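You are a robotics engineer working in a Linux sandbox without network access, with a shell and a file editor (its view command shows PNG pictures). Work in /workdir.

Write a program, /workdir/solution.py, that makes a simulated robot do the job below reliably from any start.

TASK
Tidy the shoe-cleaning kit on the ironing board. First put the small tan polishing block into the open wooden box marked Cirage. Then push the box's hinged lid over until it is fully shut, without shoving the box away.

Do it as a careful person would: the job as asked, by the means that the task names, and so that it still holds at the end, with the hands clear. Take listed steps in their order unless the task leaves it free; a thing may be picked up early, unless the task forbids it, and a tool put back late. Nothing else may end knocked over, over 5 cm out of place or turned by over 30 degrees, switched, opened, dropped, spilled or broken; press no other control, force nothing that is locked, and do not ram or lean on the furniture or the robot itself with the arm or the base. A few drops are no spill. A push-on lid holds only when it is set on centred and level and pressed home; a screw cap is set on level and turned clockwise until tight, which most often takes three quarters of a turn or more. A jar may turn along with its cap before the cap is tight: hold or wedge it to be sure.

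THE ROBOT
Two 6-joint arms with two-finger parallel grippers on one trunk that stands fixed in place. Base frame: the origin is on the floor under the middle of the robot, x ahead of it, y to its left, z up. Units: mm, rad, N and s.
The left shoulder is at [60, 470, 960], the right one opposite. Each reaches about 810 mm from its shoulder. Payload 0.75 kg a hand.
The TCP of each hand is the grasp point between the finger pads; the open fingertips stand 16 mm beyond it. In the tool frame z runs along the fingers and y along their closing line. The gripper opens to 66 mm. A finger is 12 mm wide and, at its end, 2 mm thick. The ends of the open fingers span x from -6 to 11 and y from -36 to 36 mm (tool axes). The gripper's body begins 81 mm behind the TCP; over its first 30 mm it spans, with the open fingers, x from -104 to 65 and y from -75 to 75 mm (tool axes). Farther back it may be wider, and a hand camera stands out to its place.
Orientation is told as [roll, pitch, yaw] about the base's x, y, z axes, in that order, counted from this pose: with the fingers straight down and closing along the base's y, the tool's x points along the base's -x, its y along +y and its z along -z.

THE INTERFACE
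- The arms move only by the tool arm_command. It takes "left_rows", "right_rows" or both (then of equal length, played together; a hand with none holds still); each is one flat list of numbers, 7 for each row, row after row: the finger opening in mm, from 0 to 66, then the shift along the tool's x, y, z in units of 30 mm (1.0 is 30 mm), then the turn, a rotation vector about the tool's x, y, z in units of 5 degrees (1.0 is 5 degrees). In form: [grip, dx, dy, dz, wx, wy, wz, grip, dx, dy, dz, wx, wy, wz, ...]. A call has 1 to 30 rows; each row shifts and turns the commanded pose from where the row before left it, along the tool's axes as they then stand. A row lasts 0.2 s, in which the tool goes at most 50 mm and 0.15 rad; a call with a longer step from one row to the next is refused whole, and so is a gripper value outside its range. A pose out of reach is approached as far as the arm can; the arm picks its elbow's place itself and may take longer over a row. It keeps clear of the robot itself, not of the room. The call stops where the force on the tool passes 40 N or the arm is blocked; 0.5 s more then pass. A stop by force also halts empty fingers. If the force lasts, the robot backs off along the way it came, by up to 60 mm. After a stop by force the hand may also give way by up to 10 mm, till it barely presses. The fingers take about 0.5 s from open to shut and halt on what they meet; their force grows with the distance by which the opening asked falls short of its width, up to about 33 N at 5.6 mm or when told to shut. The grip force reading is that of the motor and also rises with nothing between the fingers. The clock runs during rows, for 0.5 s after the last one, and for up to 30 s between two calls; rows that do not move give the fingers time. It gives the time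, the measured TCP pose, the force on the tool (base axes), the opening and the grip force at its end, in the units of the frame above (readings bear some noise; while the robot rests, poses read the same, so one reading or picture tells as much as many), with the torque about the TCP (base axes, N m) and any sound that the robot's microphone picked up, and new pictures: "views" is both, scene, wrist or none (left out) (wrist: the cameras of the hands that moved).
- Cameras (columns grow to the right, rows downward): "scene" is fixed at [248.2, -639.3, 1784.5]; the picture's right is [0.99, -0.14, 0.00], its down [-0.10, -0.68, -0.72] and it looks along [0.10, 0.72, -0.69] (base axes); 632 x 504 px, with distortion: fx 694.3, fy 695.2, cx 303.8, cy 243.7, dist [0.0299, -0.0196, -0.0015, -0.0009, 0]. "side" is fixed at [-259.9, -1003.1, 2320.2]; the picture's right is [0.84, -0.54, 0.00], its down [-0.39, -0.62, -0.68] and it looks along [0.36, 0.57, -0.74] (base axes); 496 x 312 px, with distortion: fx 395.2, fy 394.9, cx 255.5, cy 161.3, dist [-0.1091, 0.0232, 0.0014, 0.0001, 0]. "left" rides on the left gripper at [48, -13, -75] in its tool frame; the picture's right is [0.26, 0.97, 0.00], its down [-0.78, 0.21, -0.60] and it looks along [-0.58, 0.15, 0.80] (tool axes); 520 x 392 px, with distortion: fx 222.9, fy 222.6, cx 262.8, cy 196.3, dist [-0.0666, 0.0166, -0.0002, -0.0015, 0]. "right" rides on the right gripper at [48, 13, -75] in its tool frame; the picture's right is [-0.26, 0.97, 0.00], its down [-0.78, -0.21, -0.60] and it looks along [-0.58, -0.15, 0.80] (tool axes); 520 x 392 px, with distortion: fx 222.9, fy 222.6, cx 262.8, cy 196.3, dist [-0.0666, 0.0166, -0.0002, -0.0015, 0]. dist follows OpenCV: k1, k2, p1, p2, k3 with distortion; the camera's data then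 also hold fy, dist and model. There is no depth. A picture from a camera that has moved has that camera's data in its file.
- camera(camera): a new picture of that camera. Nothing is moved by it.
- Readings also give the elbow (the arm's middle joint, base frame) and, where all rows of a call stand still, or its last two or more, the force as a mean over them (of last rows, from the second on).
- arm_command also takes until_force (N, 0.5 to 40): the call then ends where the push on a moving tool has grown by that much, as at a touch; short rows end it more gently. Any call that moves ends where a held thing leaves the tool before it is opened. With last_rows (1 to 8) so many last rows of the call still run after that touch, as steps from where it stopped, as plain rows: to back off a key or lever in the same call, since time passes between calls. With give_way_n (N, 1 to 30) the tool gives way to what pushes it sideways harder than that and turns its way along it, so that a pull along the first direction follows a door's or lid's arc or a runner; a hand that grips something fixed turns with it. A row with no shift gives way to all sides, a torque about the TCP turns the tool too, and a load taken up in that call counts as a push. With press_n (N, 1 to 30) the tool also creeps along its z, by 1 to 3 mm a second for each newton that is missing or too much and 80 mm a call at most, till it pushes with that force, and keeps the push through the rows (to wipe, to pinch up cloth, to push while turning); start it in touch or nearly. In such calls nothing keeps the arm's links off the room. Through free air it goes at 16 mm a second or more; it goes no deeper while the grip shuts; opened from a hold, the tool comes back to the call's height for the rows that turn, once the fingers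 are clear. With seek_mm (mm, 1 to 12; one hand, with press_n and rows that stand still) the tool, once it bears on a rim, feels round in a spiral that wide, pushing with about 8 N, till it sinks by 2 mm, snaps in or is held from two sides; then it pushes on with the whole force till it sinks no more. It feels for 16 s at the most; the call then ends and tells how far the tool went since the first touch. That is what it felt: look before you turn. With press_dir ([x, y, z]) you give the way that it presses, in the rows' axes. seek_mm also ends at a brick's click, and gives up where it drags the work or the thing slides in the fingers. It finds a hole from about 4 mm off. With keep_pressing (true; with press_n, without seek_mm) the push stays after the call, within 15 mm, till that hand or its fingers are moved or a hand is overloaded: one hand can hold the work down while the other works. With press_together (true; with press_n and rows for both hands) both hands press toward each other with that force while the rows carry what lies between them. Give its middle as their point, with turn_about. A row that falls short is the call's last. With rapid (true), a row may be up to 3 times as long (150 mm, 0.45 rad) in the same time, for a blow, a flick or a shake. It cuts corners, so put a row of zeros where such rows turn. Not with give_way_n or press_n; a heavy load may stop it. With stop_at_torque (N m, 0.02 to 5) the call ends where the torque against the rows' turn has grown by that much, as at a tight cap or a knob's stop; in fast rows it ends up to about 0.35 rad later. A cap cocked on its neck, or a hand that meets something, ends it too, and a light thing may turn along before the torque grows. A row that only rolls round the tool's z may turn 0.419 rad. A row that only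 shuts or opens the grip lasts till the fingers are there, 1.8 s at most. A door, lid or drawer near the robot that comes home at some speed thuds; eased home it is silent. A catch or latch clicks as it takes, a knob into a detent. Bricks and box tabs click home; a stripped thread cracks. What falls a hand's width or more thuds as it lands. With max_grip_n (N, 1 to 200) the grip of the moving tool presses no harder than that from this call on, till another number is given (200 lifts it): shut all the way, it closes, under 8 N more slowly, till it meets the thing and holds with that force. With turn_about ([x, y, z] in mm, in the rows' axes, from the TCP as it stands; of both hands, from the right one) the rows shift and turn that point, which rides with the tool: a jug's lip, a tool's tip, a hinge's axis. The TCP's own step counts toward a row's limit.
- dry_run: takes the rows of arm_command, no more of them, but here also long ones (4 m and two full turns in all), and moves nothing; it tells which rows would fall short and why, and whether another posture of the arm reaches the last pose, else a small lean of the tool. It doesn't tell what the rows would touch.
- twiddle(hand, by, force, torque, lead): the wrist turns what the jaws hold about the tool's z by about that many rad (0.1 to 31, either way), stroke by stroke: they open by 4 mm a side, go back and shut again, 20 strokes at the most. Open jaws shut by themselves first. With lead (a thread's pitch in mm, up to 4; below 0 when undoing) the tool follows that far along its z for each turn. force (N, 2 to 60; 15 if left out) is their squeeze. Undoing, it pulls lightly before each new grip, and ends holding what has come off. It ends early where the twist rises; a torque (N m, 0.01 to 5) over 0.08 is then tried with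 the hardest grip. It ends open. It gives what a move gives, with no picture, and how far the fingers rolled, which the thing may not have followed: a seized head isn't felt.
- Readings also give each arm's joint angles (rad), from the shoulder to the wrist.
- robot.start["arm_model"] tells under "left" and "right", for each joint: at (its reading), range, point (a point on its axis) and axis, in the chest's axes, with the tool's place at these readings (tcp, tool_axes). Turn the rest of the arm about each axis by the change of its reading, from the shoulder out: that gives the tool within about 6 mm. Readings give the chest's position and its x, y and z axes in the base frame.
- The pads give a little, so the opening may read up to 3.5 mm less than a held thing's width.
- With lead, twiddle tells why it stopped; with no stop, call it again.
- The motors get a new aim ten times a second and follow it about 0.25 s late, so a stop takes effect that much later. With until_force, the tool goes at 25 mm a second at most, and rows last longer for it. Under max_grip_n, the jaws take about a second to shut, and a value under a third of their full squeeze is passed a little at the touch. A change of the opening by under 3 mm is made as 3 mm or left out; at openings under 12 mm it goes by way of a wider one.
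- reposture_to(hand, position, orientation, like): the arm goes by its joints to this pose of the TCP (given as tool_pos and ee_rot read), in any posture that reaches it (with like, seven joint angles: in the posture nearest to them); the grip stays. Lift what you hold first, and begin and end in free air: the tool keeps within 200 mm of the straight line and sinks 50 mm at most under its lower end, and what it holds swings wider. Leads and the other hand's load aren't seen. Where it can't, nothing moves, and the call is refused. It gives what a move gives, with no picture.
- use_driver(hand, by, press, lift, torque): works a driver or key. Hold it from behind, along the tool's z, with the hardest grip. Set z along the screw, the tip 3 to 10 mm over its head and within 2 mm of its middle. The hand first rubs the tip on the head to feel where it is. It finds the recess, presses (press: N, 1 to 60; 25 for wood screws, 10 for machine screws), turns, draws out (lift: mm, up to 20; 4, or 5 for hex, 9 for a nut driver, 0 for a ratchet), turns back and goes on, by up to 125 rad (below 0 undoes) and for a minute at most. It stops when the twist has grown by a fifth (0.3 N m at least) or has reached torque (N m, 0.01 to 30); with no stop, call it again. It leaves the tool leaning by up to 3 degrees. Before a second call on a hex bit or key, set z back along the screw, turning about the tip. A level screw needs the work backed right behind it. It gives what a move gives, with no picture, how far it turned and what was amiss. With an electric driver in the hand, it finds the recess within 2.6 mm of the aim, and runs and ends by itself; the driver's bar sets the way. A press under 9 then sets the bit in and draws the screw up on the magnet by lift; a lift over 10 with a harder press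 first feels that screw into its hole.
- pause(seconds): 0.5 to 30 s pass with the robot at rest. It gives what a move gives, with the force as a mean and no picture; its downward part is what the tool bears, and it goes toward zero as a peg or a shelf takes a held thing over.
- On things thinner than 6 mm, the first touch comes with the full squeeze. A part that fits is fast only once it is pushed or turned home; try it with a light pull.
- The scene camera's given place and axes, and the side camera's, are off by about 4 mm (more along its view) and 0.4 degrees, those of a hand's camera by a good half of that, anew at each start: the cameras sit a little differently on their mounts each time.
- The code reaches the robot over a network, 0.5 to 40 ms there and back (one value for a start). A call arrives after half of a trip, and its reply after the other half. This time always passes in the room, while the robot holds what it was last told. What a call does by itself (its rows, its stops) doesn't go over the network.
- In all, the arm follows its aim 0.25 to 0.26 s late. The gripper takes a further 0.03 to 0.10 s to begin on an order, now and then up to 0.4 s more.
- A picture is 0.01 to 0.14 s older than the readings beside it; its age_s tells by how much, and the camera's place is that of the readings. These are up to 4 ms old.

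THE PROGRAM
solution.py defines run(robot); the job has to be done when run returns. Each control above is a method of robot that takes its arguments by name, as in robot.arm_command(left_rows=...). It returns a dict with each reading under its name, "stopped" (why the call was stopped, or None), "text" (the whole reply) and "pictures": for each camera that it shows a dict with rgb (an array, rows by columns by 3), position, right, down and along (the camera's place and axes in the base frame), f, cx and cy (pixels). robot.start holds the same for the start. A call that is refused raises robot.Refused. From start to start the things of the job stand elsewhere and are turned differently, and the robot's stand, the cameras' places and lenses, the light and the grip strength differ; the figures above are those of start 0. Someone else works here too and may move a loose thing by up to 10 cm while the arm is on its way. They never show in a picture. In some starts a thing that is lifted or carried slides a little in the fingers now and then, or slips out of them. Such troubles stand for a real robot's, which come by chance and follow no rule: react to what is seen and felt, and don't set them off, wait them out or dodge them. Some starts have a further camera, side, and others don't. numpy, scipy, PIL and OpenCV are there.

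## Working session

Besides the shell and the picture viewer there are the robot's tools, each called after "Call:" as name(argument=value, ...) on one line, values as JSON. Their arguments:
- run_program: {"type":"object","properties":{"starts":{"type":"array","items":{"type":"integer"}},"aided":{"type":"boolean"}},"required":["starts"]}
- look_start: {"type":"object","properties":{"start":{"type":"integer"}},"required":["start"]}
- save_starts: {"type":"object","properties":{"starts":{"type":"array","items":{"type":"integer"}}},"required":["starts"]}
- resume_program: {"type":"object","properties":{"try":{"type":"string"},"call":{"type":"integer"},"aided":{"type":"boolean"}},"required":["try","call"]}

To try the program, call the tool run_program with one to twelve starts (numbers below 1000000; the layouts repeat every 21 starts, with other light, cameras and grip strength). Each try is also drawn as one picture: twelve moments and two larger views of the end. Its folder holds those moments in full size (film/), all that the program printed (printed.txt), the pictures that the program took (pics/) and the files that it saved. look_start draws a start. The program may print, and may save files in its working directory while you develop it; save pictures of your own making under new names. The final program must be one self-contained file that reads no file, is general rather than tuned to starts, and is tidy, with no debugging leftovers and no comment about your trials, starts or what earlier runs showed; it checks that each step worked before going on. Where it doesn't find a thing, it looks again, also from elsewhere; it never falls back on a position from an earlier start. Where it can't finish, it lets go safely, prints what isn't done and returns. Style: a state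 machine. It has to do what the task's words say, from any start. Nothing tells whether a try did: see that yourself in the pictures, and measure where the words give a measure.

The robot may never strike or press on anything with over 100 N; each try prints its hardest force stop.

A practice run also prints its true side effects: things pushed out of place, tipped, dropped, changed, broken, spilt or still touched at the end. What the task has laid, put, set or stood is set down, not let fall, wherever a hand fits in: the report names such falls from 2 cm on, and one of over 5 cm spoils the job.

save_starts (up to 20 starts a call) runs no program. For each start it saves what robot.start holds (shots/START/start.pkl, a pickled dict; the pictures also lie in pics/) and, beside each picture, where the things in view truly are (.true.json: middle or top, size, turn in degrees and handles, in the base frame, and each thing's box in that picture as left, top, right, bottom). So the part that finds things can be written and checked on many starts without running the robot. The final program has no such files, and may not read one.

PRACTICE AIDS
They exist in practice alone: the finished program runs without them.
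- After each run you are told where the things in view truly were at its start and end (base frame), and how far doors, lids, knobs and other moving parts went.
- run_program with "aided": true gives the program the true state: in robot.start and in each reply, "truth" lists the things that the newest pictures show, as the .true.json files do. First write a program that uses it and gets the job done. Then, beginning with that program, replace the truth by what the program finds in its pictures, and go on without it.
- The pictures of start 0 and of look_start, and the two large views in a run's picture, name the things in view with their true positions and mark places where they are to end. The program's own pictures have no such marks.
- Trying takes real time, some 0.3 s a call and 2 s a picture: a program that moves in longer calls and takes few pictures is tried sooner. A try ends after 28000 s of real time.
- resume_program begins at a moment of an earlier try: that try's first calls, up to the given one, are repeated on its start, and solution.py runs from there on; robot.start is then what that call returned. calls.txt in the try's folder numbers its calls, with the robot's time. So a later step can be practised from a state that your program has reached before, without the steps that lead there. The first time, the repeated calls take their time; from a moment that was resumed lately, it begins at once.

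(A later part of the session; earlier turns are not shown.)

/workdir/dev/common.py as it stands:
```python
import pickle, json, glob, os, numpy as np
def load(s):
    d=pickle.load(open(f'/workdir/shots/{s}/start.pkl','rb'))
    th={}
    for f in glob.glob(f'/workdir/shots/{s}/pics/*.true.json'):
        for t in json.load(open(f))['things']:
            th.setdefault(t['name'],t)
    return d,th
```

View /workdir/dev/m0.png

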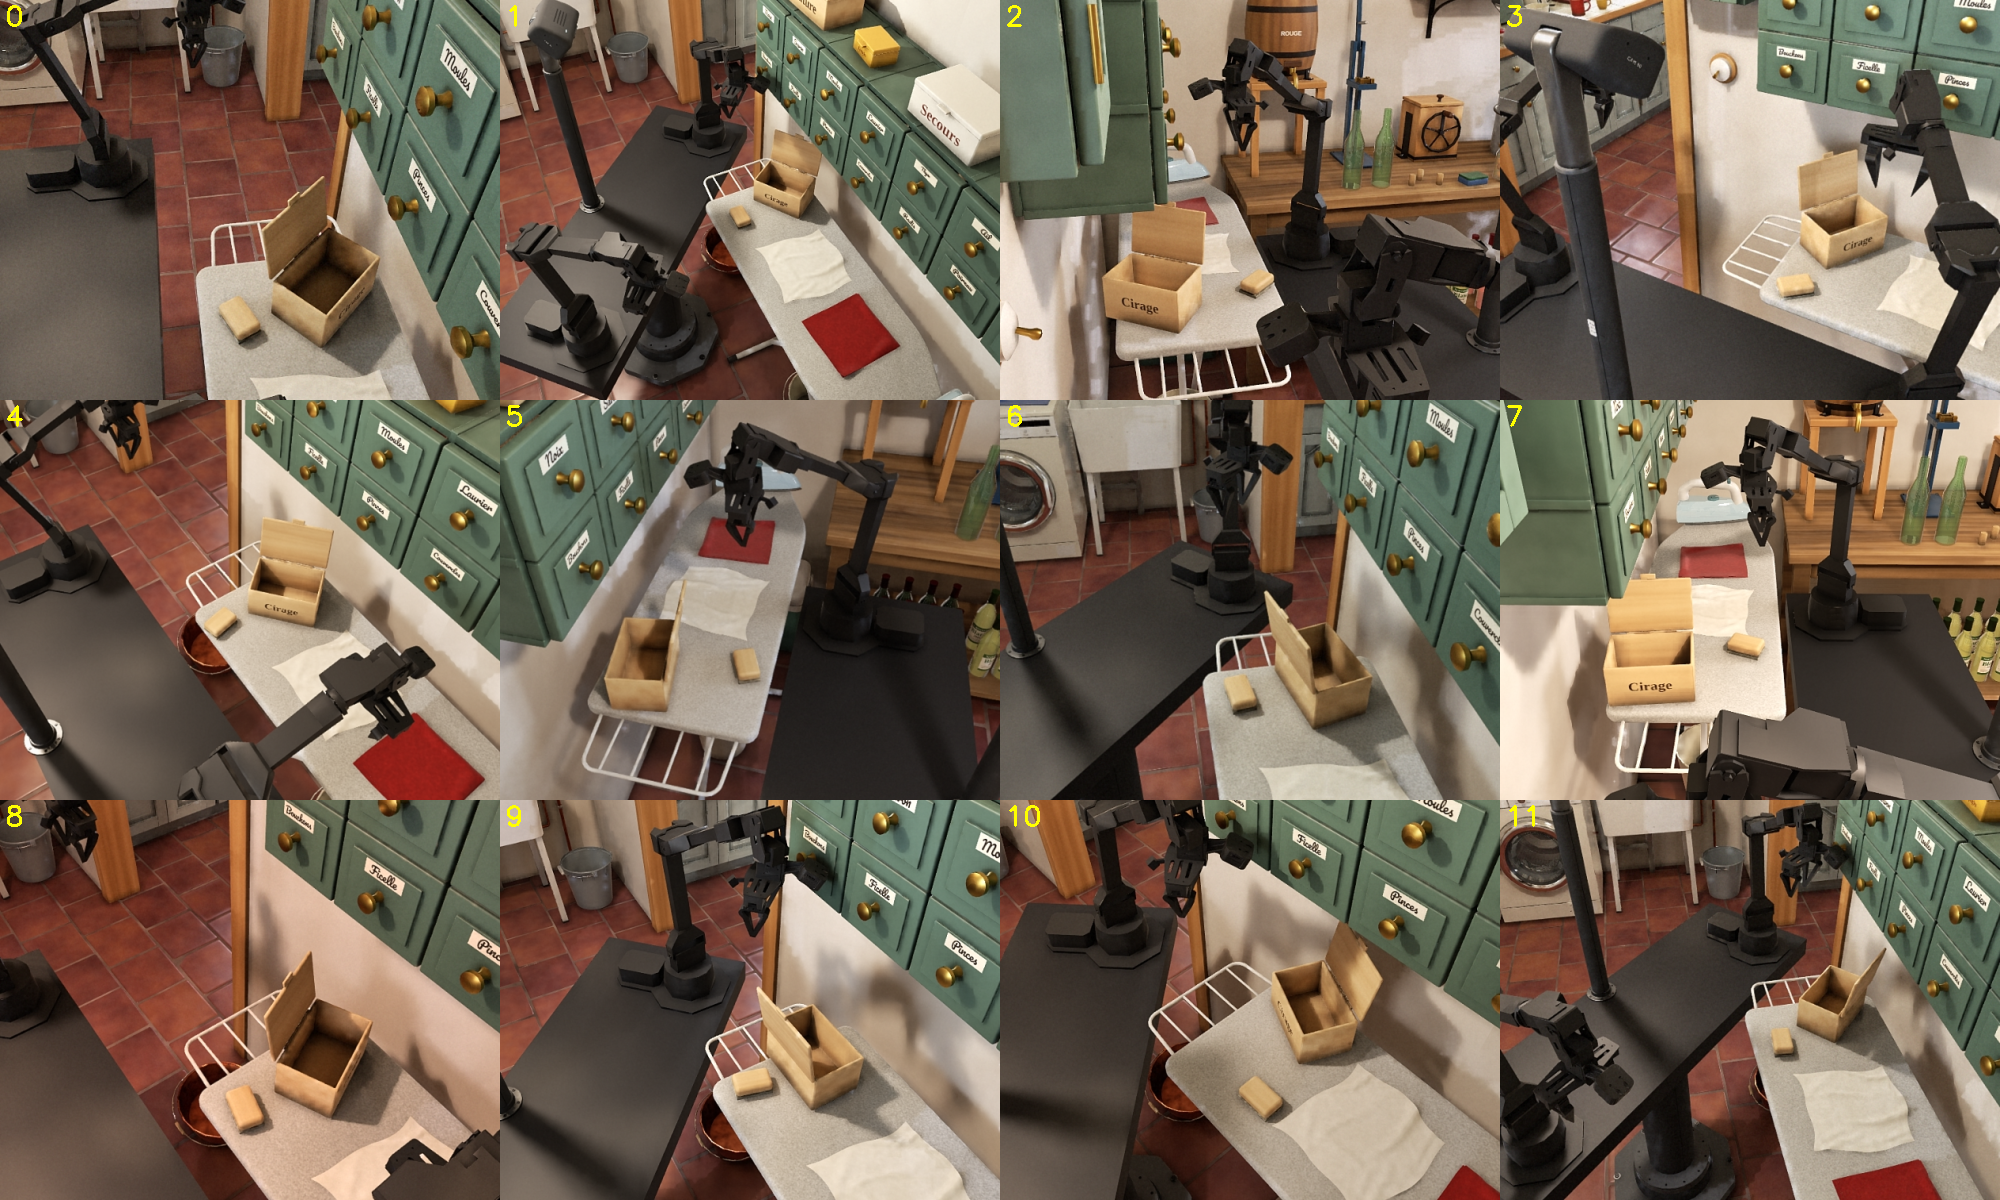

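View /workdir/dev/m1.png

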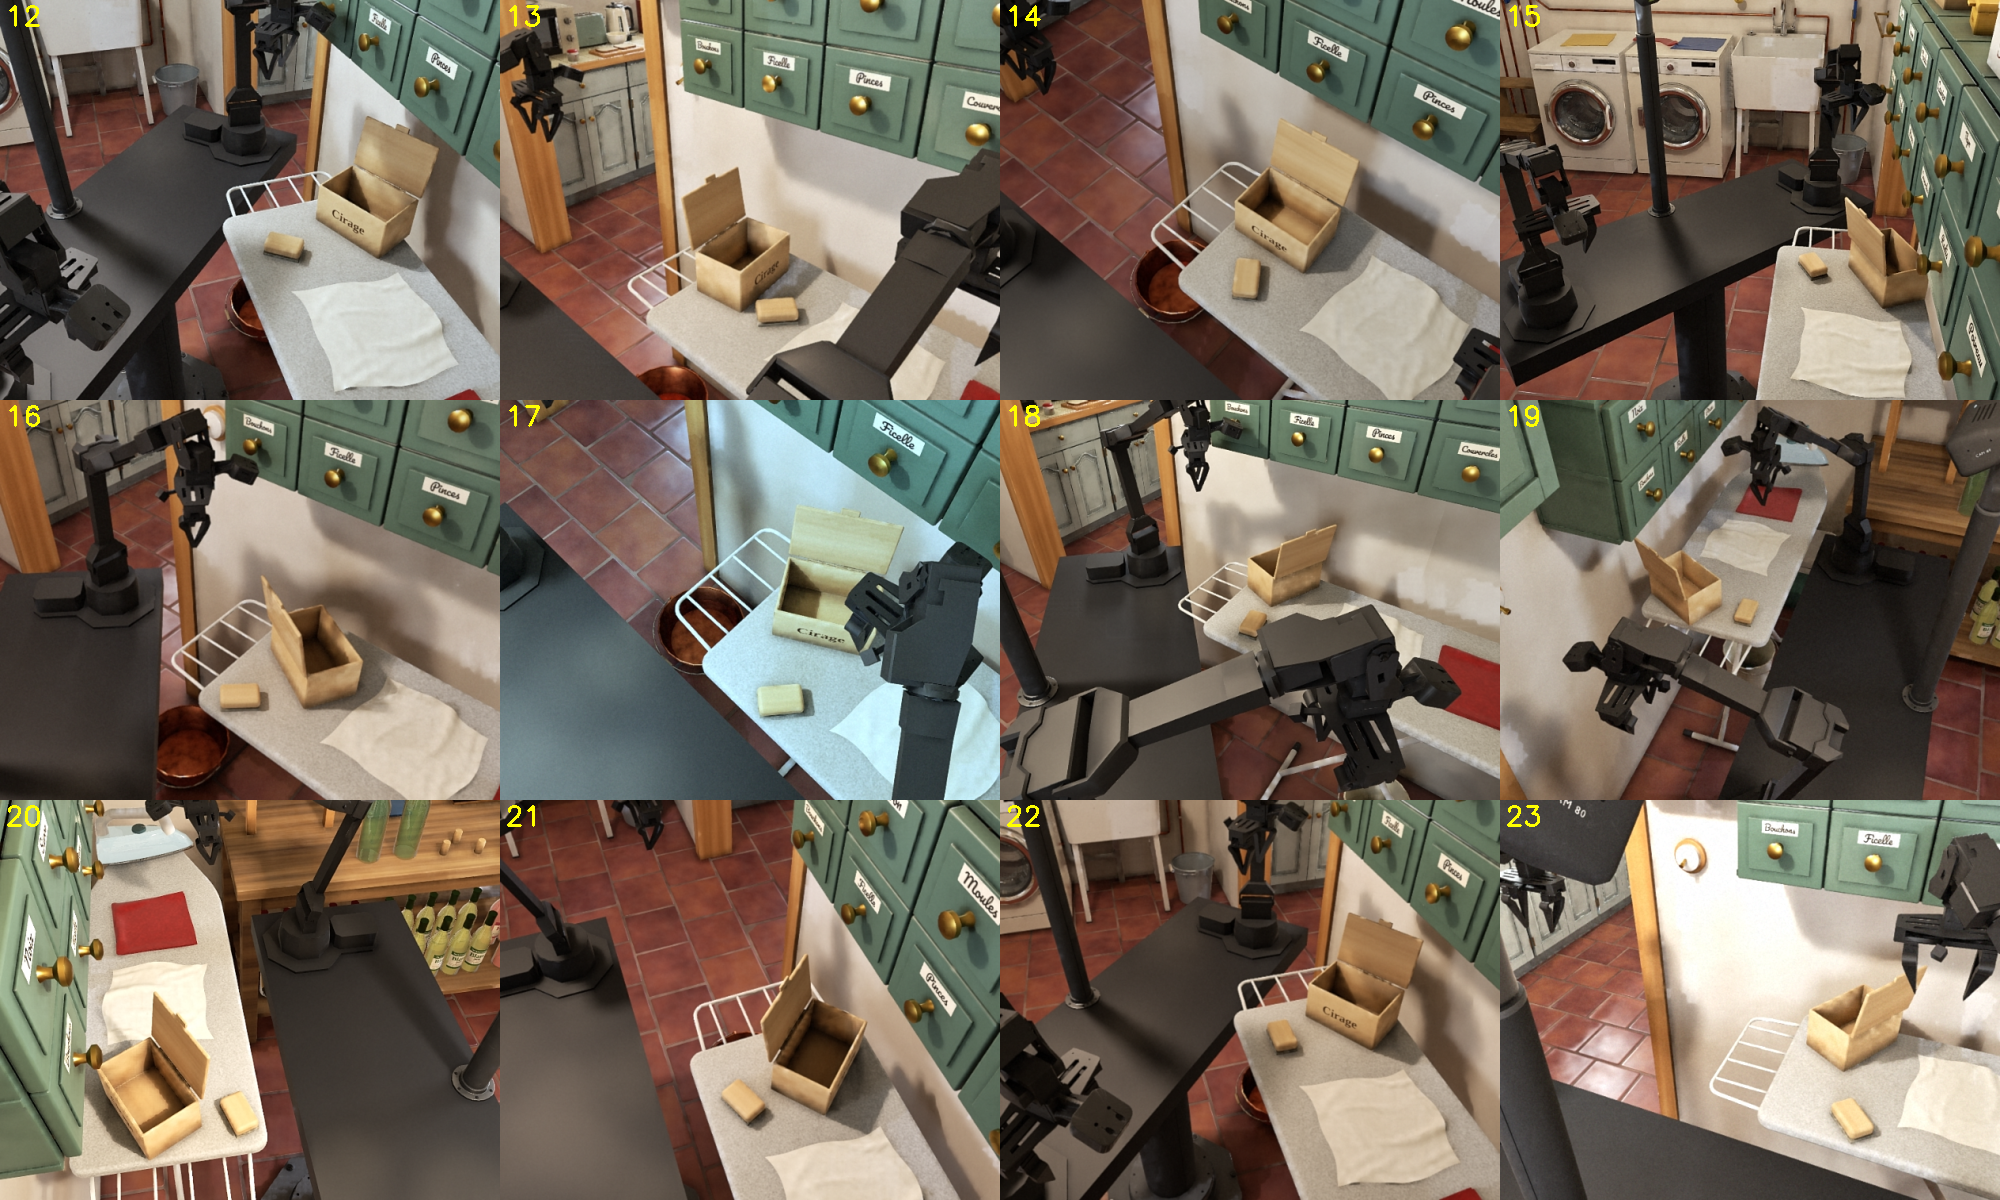

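```bash
cd /workdir/dev; python3 -c "
from common import *
import cv2
for cam in ['side','act']:
    ims=[]
    for s in range(0,20):
        d,th=load(s)
        c=cam
        if cam=='act':
            c='left' if abs(d['left_tool_pos'][1]-470)>20 else 'right'
        im=d['pictures'][c]['rgb'][:,:,::-1].copy()
        im=cv2.resize(im,(496,312 if cam=='side' else 374),interpolation=cv2.INTER_AREA)
        cv2.putText(im,str(s)+c,(5,25),0,0.9,(0,255,255),2)
        ims.append(im)
    cv2.imwrite(f'm_{cam}.png',np.vstack([np.hstack(ims[i*4:i*4+4]) for i in range(5)]))
names={}
for s in range(40):
    d,th=load(s)
    for n,t in th.items(): names.setdefault(n,(s,t))
    print(s,d['left_ee_rot'],d['right_ee_rot'],th.get('pegs drawer',{}).get('axis'),d['pictures']['side']['position'])
for n,(s,t) in names.items(): print(s,t)
"
```

```text
0 [0.0, 0.002, -0.003] [0.0, 0.007, -0.002] [-1.0, 0.0, 0.0] [ -259.9 -1003.1  2320.2]
1 [0.007, 0.007, -0.003] [-0.002, 0.007, -0.003] [-0.71, -0.71, 0.0] [ 339.9 -640.5 1770.7]
2 [0.0, 0.007, 0.0] [-0.004, 0.009, 0.002] [-1.0, 0.0, 0.0] [-384.3 -343.  1578.9]
3 [0.0, 0.005, 0.0] [-0.007, 0.005, -0.002] [-1.0, 0.0, 0.0] [ 100.4 -694.4 1579.5]
4 [0.0, 0.007, -0.002] [-0.002, 0.007, 0.003] [-1.0, 0.0, 0.0] [ -34.9  499.1 1810.9]
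5 [-0.002, 0.007, -0.002] [-0.004, 0.007, 0.001] [-1.0, 0.0, 0.0] [ 277.9 -841.7 1963.7]
6 [0.005, 0.003, 0.0] [-0.001, 0.003, 0.002] None [ 297.5 -969.9 1941.3]
7 [0.0, 0.003, 0.0] [-0.007, 0.005, 0.002] [-1.0, 0.0, 0.0] [  93.6 -572.  1685.5]
8 [0.003, 0.007, 0.0] [-0.001, 0.007, 0.002] [-1.0, 0.0, 0.0] [-720.7 -744.8 2184.6]
9 [0.005, 0.009, -0.002] [-0.002, 0.004, 0.002] [-0.71, -0.71, 0.0] [-172.5  233.3 1787.4]
10 [0.021, 0.021, 0.005] [0.002, 0.005, -0.002] [-0.71, -0.71, 0.0] [ 901.7 -968.8 1758.1]
11 [0.003, 0.008, 0.0] [0.002, 0.005, 0.002] [-0.71, -0.71, 0.0] [ 204.3 -689.1 1714.7]
12 [0.009, 0.005, 0.0] [0.002, 0.005, -0.004] [-0.71, -0.71, 0.0] [   4.6 -961.1 1874. ]
13 [0.002, 0.007, 0.0] [-0.002, 0.006, 0.002] [-1.0, 0.0, 0.0] [ 412.1 -812.3 1568.4]
14 [-0.002, 0.007, -0.002] [0.002, 0.005, -0.003] [-1.0, 0.0, 0.0] [  82.3  757.  2113.3]
15 [0.005, 0.009, -0.002] [-0.002, 0.005, 0.002] [-0.71, -0.71, 0.0] [  88.6 -865.3 2011.5]
16 [0.005, 0.007, -0.002] [-0.002, 0.005, -0.001] None [ 972.9 -834.4 1845.5]
17 [0.0, 0.005, 0.0] [-0.006, 0.005, 0.0] [-1.0, 0.0, 0.0] [ 172.   598.8 1844.6]
18 [0.005, 0.005, -0.002] [-0.002, 0.005, -0.004] None [ 718.4 -693.7 2117.7]
19 [0.0, 0.003, -0.002] [-0.007, 0.007, 0.003] [-1.0, 0.0, 0.0] [ 344.9 -771.8 1975.3]
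20 [0.0, 0.007, 0.004] [-0.002, 0.005, -0.002] [-1.0, 0.0, 0.0] [ 246.1 -531.6 1872.6]
21 [0.0, 0.005, -0.002] [0.0, 0.007, -0.002] [-1.0, 0.0, 0.0] [-390.9 -817.3 1767.2]
22 [0.009, 0.005, -0.002] [-0.002, 0.007, -0.003] None [  -81.4 -1239.5  2152. ]
23 [0.0, 0.007, 0.0] [-0.004, 0.009, 0.001] [-1.0, 0.0, 0.0] [ 277.2  839.9 1651.9]
24 [0.0, 0.005, 0.0] [-0.007, 0.005, 0.0] [-1.0, 0.0, 0.0] [-223.5 1214.4 2275. ]
25 [-0.002, 0.007, -0.002] [-0.002, 0.007, 0.003] [-1.0, 0.0, 0.0] [ 334.1 -767.7 1627.7]
26 [-0.002, 0.007, -0.002] [-0.003, 0.007, 0.002] [-1.0, 0.0, 0.0] [-339.8 -270.3 1653.6]
27 [0.004, 0.007, -0.002] [0.0, 0.005, 0.002] [-0.71, -0.71, 0.0] [  -29.7 -1079.6  2330.2]
28 [0.0, 0.004, -0.002] [-0.005, 0.005, 0.0] [-1.0, 0.0, 0.0] [-289.3 -312.9 1636.7]
29 [0.003, 0.005, 0.002] [-0.007, 0.005, 0.0] [-1.0, 0.0, 0.0] [ 542.  -643.7 2082.4]
30 [0.005, 0.005, 0.0] [-0.001, 0.004, 0.002] None [-617.3  357.2 1845.8]
31 [0.005, 0.007, -0.003] [0.002, 0.005, -0.002] [-0.71, -0.71, 0.0] [  490.2 -1397.2  2034.7]
32 [0.005, 0.007, -0.002] [0.002, 0.005, 0.002] None [ 699.8 -718.6 2110.4]
33 [0.007, 0.007, -0.002] [0.002, 0.005, -0.003] [-0.71, -0.71, 0.0] [ 222.5 -548.  1847.7]
34 [0.002, 0.007, 0.001] [-0.002, 0.005, 0.002] [-1.0, 0.0, 0.0] [ -452.7 -1036.6  2145.9]
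35 [-0.002, 0.005, -0.002] [0.002, 0.005, -0.003] [-1.0, 0.0, 0.0] [  10.3  562.9 1775.8]
36 [0.007, 0.007, 0.001] [-0.002, 0.005, 0.002] [-0.71, -0.71, 0.0] [ 140.1 -579.9 1802.9]
37 [0.008, 0.005, 0.0] [-0.002, 0.005, -0.002] [-0.71, -0.71, 0.0] [ 133.3 -960.5 1907.8]
38 [0.0, 0.005, 0.0] [-0.009, 0.004, 0.0] [-1.0, 0.0, 0.0] [-483.5 -302.7 2029.6]
39 [0.005, 0.006, -0.002] [-0.002, 0.005, -0.004] [-0.71, -0.71, 0.0] [   35.2 -1103.3  2329.2]
0 {'name': 'felt polishing block', 'centre': [331.0, -55.0, 895.0], 'size': [80.0, 50.0, 32.0], 'yaw': -67.0, 'tilt': 0, 'foot_top_z': [879.0, 911.0], 'box': [244, 187, 264, 205]}
0 {'name': 'shoe polish box', 'centre': [501.0, -27.0, 929.0], 'size': [180.0, 120.0, 100.0], 'yaw': 41.0, 'tilt': 0, 'foot_top_z': [879.0, 979.0], 'box': [264, 149, 299, 195]}
0 {'name': 'shoe polish box lid', 'centre': [451.0, 31.0, 1039.0], 'handles': [[443.0, 41.0, 1104.0]], 'moves': 'turns', 'axis': [-0.76, -0.65, 0.0], 'pivot': [461.0, 19.0, 979.0], 'now': 100.3, 'shut_open': [0.0, 105.0], 'box': [258, 129, 274, 175]}
0 {'name': 'napkin', 'centre': [448.0, -560.0, 881.0], 'corners': [[555.0, -654.0, 880.0], [540.0, -455.0, 883.0], [340.0, -466.0, 880.0], [356.0, -665.0, 880.0]], 'top_z': 890.0, 'own_corners': [[340.0, -466.0, 880.0], [340.0, -471.0, 881.0], [346.0, -470.0, 882.0], [350.0, -467.0, 883.0]], 'lies_open': 0.26, 'box': [311, 238, 382, 301]}
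0 {'name': 'lids drawer', 'centre': [588.0, -390.0, 1316.0], 'handles': [[498.0, -390.0, 1322.0]], 'moves': 'slides', 'axis': [-1.0, 0.0, 0.0], 'now': 0.0, 'shut_open': [0.0, 133.0], 'box': [333, 130, 377, 189]}
0 {'name': 'radish drawer', 'centre': [588.0, -570.0, 1316.0], 'handles': [[498.0, -570.0, 1322.0]], 'moves': 'slides', 'axis': [-1.0, 0.0, 0.0], 'now': 0.0, 'shut_open': [0.0, 133.0], 'box': [367, 161, 419, 225]}
0 {'name': 'creased napkin', 'centre': [452.0, -295.0, 880.0], 'corners': [[565.0, -185.0, 881.0], [333.0, -168.0, 880.0], [322.0, -394.0, 883.0], [553.0, -408.0, 880.0]], 'top_z': 886.0, 'own_corners': [[333.0, -168.0, 880.0], [322.0, -394.0, 883.0], [553.0, -408.0, 880.0], [565.0, -185.0, 881.0]], 'lies_open': 1.0, 'box': [269, 206, 341, 253]}
0 {'name': 'ironing board', 'centre': [447.0, -399.0, 439.0], 'size': [1251.0, 380.0, 881.0], 'yaw': -90.0, 'tilt': 0, 'foot_top_z': [-2.0, 879.0], 'handles': [[261.0, -400.0, 864.0]], 'box': [222, 145, 417, 332]}
0 {'name': 'pegs drawer', 'centre': [588.0, -210.0, 1316.0], 'handles': [[498.0, -210.0, 1322.0]], 'moves': 'slides', 'axis': [-1.0, 0.0, 0.0], 'now': 0.0, 'shut_open': [0.0, 133.0], 'box': [304, 102, 340, 157]}
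0 {'name': 'bay drawer', 'centre': [588.0, -390.0, 1466.0], 'handles': [[498.0, -390.0, 1472.0]], 'moves': 'slides', 'axis': [-1.0, 0.0, 0.0], 'now': 0.0, 'shut_open': [0.0, 133.0], 'box': [340, 94, 390, 160]}
0 {'name': 'leek drawer', 'centre': [588.0, -750.0, 1316.0], 'handles': [[498.0, -750.0, 1322.0]], 'moves': 'slides', 'axis': [-1.0, 0.0, 0.0], 'now': 0.0, 'shut_open': [0.0, 133.0], 'box': [404, 198, 468, 267]}
0 {'name': 'thyme drawer', 'centre': [588.0, -570.0, 1466.0], 'handles': [[498.0, -570.0, 1472.0]], 'moves': 'slides', 'axis': [-1.0, 0.0, 0.0], 'now': 0.0, 'shut_open': [0.0, 133.0], 'box': [377, 125, 436, 196]}
1 {'name': 'corks drawer', 'centre': [380.0, 380.0, 1316.0], 'handles': [[317.0, 317.0, 1322.0]], 'moves': 'slides', 'axis': [-0.71, -0.71, 0.0], 'now': 0.0, 'shut_open': [0.0, 133.0], 'box': [243, 16, 295, 87]}
1 {'name': 'string drawer', 'centre': [508.0, 253.0, 1316.0], 'handles': [[444.0, 190.0, 1322.0]], 'moves': 'slides', 'axis': [-0.71, -0.71, 0.0], 'now': 0.0, 'shut_open': [0.0, 133.0], 'box': [291, 34, 358, 116]}
1 {'name': 'nuts drawer', 'centre': [380.0, 380.0, 1466.0], 'handles': [[317.0, 317.0, 1472.0]], 'moves': 'slides', 'axis': [-0.71, -0.71, 0.0], 'now': 0.0, 'shut_open': [0.0, 133.0], 'box': [243, -9, 297, 33]}
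1 {'name': 'soap drawer', 'centre': [508.0, 253.0, 1466.0], 'handles': [[444.0, 190.0, 1472.0]], 'moves': 'slides', 'axis': [-0.71, -0.71, 0.0], 'now': 0.0, 'shut_open': [0.0, 133.0], 'box': [294, -9, 368, 58]}
1 {'name': 'sewing box', 'centre': [483.0, 326.0, 1600.0], 'size': [220.0, 120.0, 80.0], 'yaw': -43.0, 'tilt': 1, 'foot_top_z': [1558.0, 1642.0]}
2 {'name': 'moulds drawer', 'centre': [538.0, -360.0, 1466.0], 'handles': [[448.0, -360.0, 1472.0]], 'moves': 'slides', 'axis': [-1.0, 0.0, 0.0], 'now': 0.0, 'shut_open': [0.0, 133.0], 'box': [423, -5, 516, 31]}
2 {'name': 'back kitchen light switch', 'centre': [650.0, 310.0, 1193.0], 'handles': [[647.0, 310.0, 1192.0]], 'moves': 'turns', 'axis': [0.0, -1.0, 0.0], 'pivot': [667.0, 310.0, 1200.0], 'now': 22.0, 'shut_open': [-22.0, 22.0], 'box': [220, 45, 227, 53]}
5 {'name': 'little cake mould', 'centre': [544.0, -360.0, 1447.0], 'size': [54.0, 47.0, 50.0], 'yaw': -90.0, 'tilt': 0, 'foot_top_z': [1422.0, 1472.0], 'box': [395, 147, 402, 162]}
5 {'name': 'spice jar', 'centre': [544.0, -540.0, 1466.0], 'size': [44.0, 44.0, 88.0], 'yaw': -90.0, 'tilt': 0, 'foot_top_z': [1422.0, 1510.0], 'box': [422, 232, 436, 264]}
```

View /workdir/dev/m_side.png

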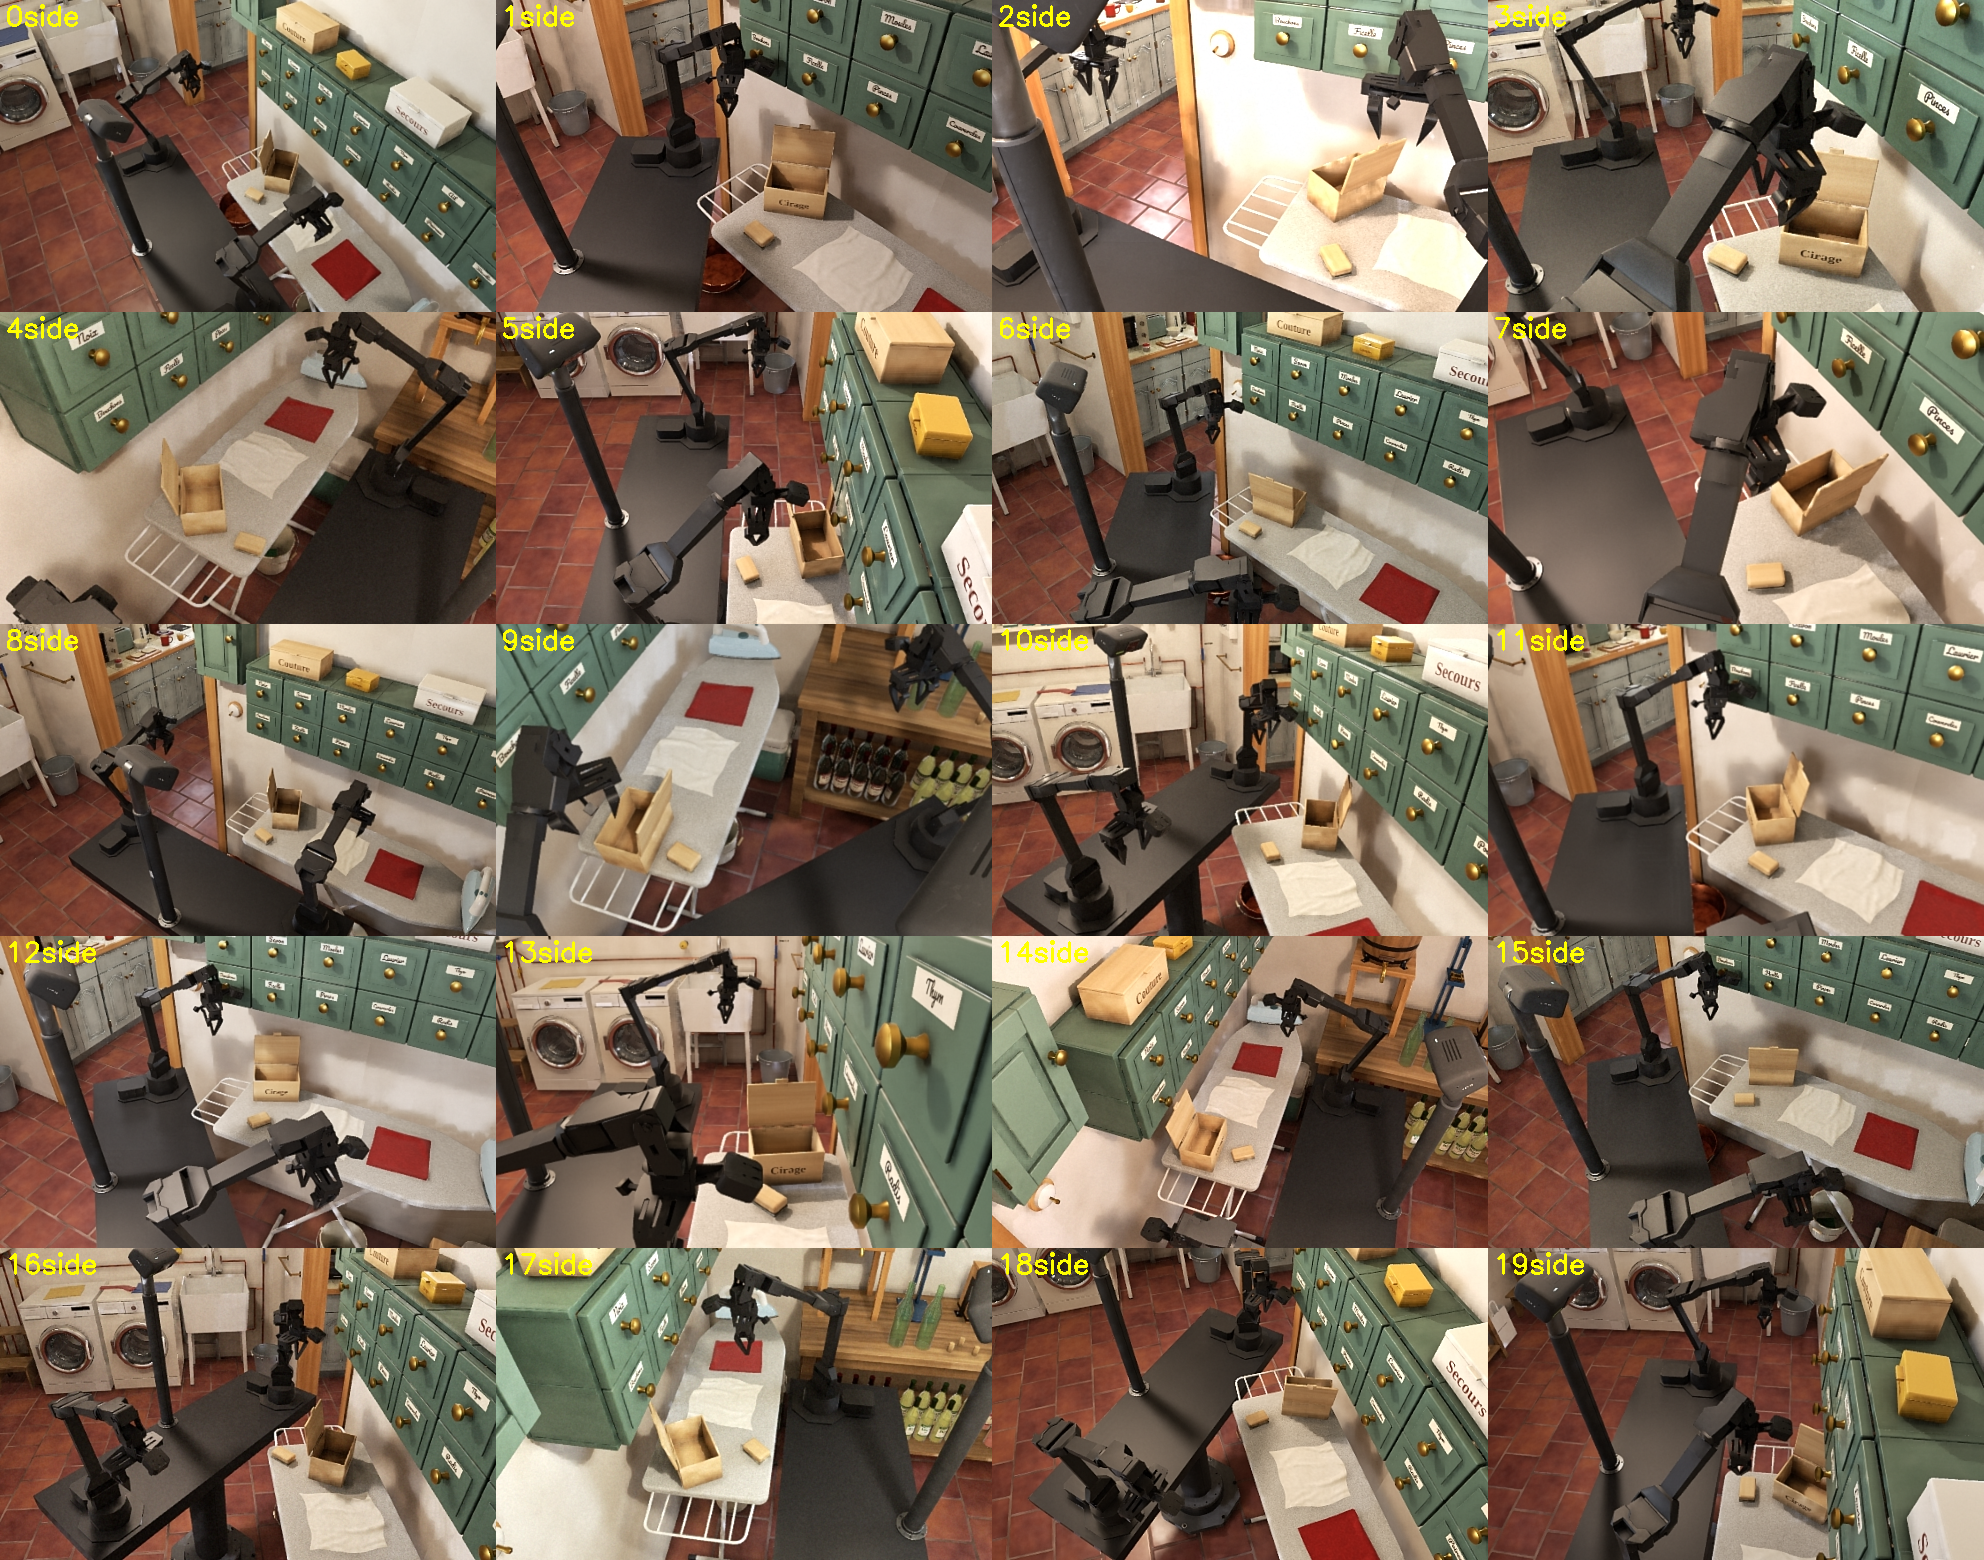

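View /workdir/dev/m_act.png

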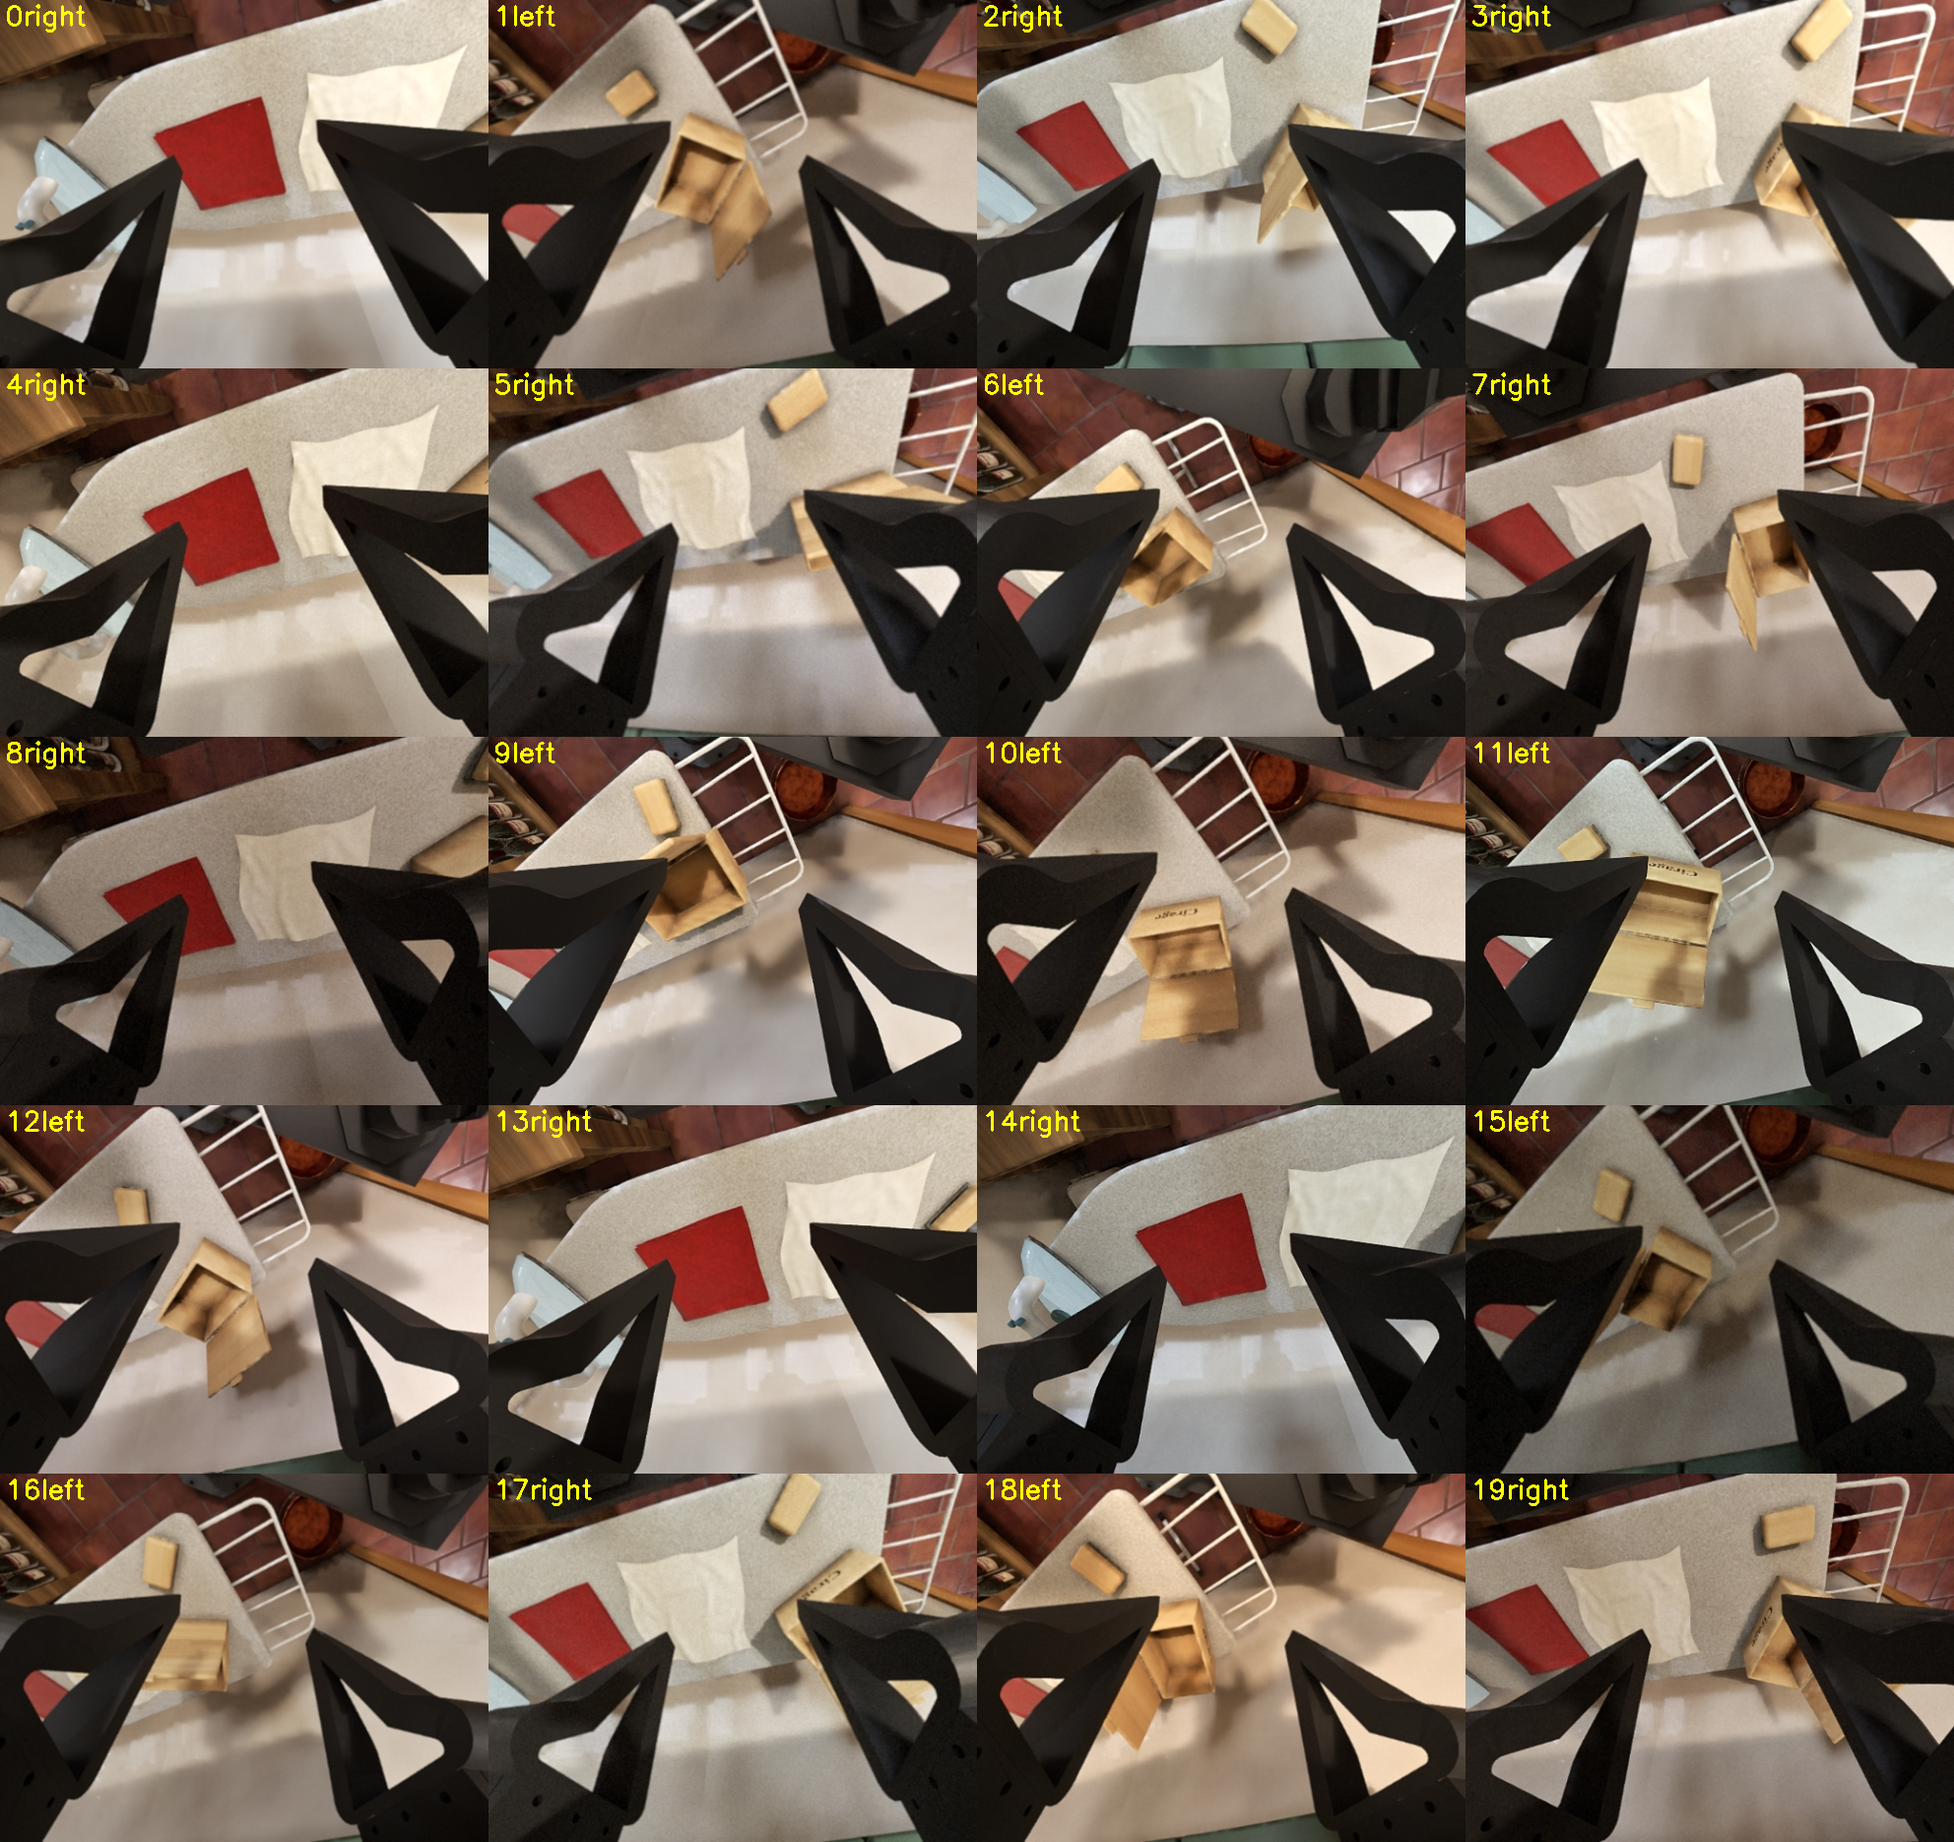

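```bash
cd /workdir/dev; cat >> common.py <<'EOF'
import cv2
def Rz(a):
    c,s=np.cos(a),np.sin(a); return np.array([[c,-s,0],[s,c,0],[0,0,1.]])
def proj(p,P):
    R=np.array([p['right'],p['down'],p['along']]); Q=(np.asarray(P,float)-p['position'])@R.T
    x,y=Q[...,0]/Q[...,2],Q[...,1]/Q[...,2]
    k1,k2,p1,p2,k3=p['dist']; r2=x*x+y*y; g=1+k1*r2+k2*r2*r2+k3*r2**3
    xd=x*g+2*p1*x*y+p2*(r2+2*x*x); yd=y*g+p1*(r2+2*y*y)+2*p2*x*y
    return np.stack([p['f']*xd+p['cx'],p['fy']*yd+p['cy']],-1)
def ray(p,uv):
    K=np.array([[p['f'],0,p['cx']],[0,p['fy'],p['cy']],[0,0,1]])
    n=cv2.undistortPoints(np.array(uv,float).reshape(-1,1,2),K,np.array(p['dist'],float)).reshape(-1,2)
    R=np.array([p['right'],p['down'],p['along']])
    d=np.c_[n,np.ones(len(n))]@R
    return d/np.linalg.norm(d,axis=1)[:,None]
def cuboid(lo,hi):
    V=np.array([[x,y,z] for x in (lo[0],hi[0]) for y in (lo[1],hi[1]) for z in (lo[2],hi[2])],float)
    E=[(i,j) for i in range(8) for j in range(i+1,8) if bin(i^j).count('1')==1]
    return V,E
def draw(im,p,V,E,col,S=1,off=(0,0)):
    for i,j in E:
        P=V[i]+np.linspace(0,1,12)[:,None]*(V[j]-V[i])
        if ((P-p['position'])@p['along']).min()<20: continue
        uv=(proj(p,P)-off+0.5)*S-0.5
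        cv2.polylines(im,[np.round(uv*16).astype(np.int32)],False,col,1,cv2.LINE_AA,4)
def room(th):
    ys={'corks drawer':150,'string drawer':-30,'pegs drawer':-210,'lids drawer':-390,'radish drawer':-570,'nuts drawer':150,'soap drawer':-30,'moulds drawer':-210,'bay drawer':-390}
    for n,y in ys.items():
        if n in th:
            a=-np.array(th[n]['axis']); yaw=np.round(np.arctan2(a[1],a[0])/(np.pi/4))*np.pi/4
            R=Rz(yaw); h=np.array(th[n]['handles'][0]); t=h-R@[498,y,0]; t[2]=0
            return R,t,yaw
EOF
cat > ov.py <<'EOF'
from common import *
import sys
def tile(s,cam,S=4,W=120):
    d,th=load(s); p=d['pictures'][cam]
    x=th['shoe polish box']; b=th['felt polishing block']
    c=proj(p,np.array(x['centre'])+[0,0,50]); off=np.round(c-W).astype(int)
    M=np.array([[S,0,-(off[0]-0.5)*S-0.5],[0,S,-(off[1]-0.5)*S-0.5]],float)
    im=cv2.warpAffine(p['rgb'][:,:,::-1].copy(),M,(2*W*S,2*W*S),flags=cv2.INTER_CUBIC)
    raw=im.copy()
    R=Rz(np.radians(x['yaw']))
    V,E=cuboid([-90,-60,-50],[90,60,50]); draw(im,p,V@R.T+x['centre'],E,(0,255,0),S,off)
    a=np.radians(100.3); Rl=np.array([[1,0,0],[0,np.cos(a),np.sin(a)],[0,-np.sin(a),np.cos(a)]])
    V,E=cuboid([-90,-121,0],[90,-1,8]); draw(im,p,(V@Rl.T+[0,61,50])@R.T+x['centre'],E,(0,255,255),S,off)
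    V,E=cuboid([-40,-25,-16],[40,25,16]); draw(im,p,V@Rz(np.radians(b['yaw'])).T+b['centre'],E,(255,0,0),S,off)
    return im,raw
if __name__=='__main__':
    ims=[tile(s,c)[0] for s,c in [(0,'scene'),(14,'scene'),(11,'left'),(9,'left')]]
    cv2.imwrite('o.png',np.vstack([np.hstack(ims[:2]),np.hstack(ims[2:])]))
EOF
python3 ov.py; python3 -c "
from common import *
for s in range(40):
    d,th=load(s); r=room(th)
    if r is None: print(s,None); continue
    R,t,yaw=r
    f=lambda P:np.round((np.array(P)-t)@R)[:2]
    if s<21: print(s,round(np.degrees(yaw)),t.round(),'box',f(th['shoe polish box']['centre']),(th['shoe polish box']['yaw']-round(np.degrees(yaw))+180)%360-180,'blk',f(th['felt polishing block']['centre']),'L',f([60,470,0]),'R',f([60,-470,0]), 'dL',round(np.hypot(*(np.array(th['shoe polish box']['centre'][:2])-[60,470]))),'dR',round(np.hypot(*(np.array(th['shoe polish box']['centre'][:2])-[60,-470]))))
"
```

```text
0 0 [0. 0. 0.] box [501. -27.] 41.0 blk [331. -55.] L [ 60. 470.] R [  60. -470.] dL 664 dR 625
1 45 [  71. -141.    0.] box [523. -11.] -56.0 blk [342. -35.] L [424. 440.] R [-240. -225.] dL 461 dR 792
2 0 [ -50. -150.    0.] box [552. -38.] 148.0 blk [307. -85.] L [110. 620.] R [ 110. -320.] dL 793 dR 524
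3 0 [ -50. -150.    0.] box [516. -20.] -33.0 blk [302.  15.] L [110. 620.] R [ 110. -320.] dL 758 dR 505
4 0 [0. 0. 0.] box [483. -26.] -49.0 blk [297.   9.] L [ 60. 470.] R [  60. -470.] dL 652 dR 613
5 0 [ -50. -150.    0.] box [527.  -7.] 99.0 blk [316. -81.] L [110. 620.] R [ 110. -320.] dL 753 dR 521
6 45 [ 106. -106.    0.] box [492.   0.] 103.0 blk [327.   4.] L [375. 440.] R [-290. -225.] dL 455 dR 814
7 0 [ -50. -150.    0.] box [544.   7.] -175.0 blk [ 343. -118.] L [110. 620.] R [ 110. -320.] dL 751 dR 543
8 0 [   0. -100.    0.] box [494. -10.] 25.0 blk [315.   4.] L [ 60. 570.] R [  60. -370.] dL 724 dR 564
9 45 [ 106. -106.    0.] box [471.  18.] 91.0 blk [335.  40.] L [375. 440.] R [-290. -225.] dL 432 dR 799
10 45 [ 106. -177.    0.] box [562. -47.] -114.0 blk [ 354. -114.] L [425. 490.] R [-240. -175.] dL 555 dR 812
11 45 [ 106. -106.    0.] box [493.  19.] -135.0 blk [330. -68.] L [375. 440.] R [-290. -225.] dL 437 dR 820
12 45 [  71. -141.    0.] box [561. -33.] -65.0 blk [360. -56.] L [424. 440.] R [-240. -225.] dL 492 dR 824
13 0 [0. 0. 0.] box [479.  14.] 6.0 blk [ 436. -114.] L [ 60. 470.] R [  60. -470.] dL 619 dR 640
14 0 [0. 0. 0.] box [492. -12.] -88.0 blk [347. -27.] L [ 60. 470.] R [  60. -470.] dL 647 dR 630
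15 45 [ 106. -106.    0.] box [543. -41.] 116.0 blk [357. -18.] L [375. 440.] R [-290. -225.] dL 509 dR 853
16 45 [ 141. -141.    0.] box [474. -52.] 60.0 blk [309.  11.] L [375. 489.] R [-290. -175.] dL 551 dR 774
17 0 [ -50. -100.    0.] box [493. -18.] -60.0 blk [309. -72.] L [110. 570.] R [ 110. -370.] dL 702 dR 520
18 45 [  71. -141.    0.] box [536.  -4.] 157.0 blk [330. -30.] L [424. 440.] R [-240. -225.] dL 458 dR 807
19 0 [ -50. -100.    0.] box [524.   8.] -28.0 blk [338.  12.] L [110. 570.] R [ 110. -370.] dL 698 dR 561
20 0 [0. 0. 0.] box [475. -17.] 117.0 blk [307.  27.] L [ 60. 470.] R [  60. -470.] dL 640 dR 614
```

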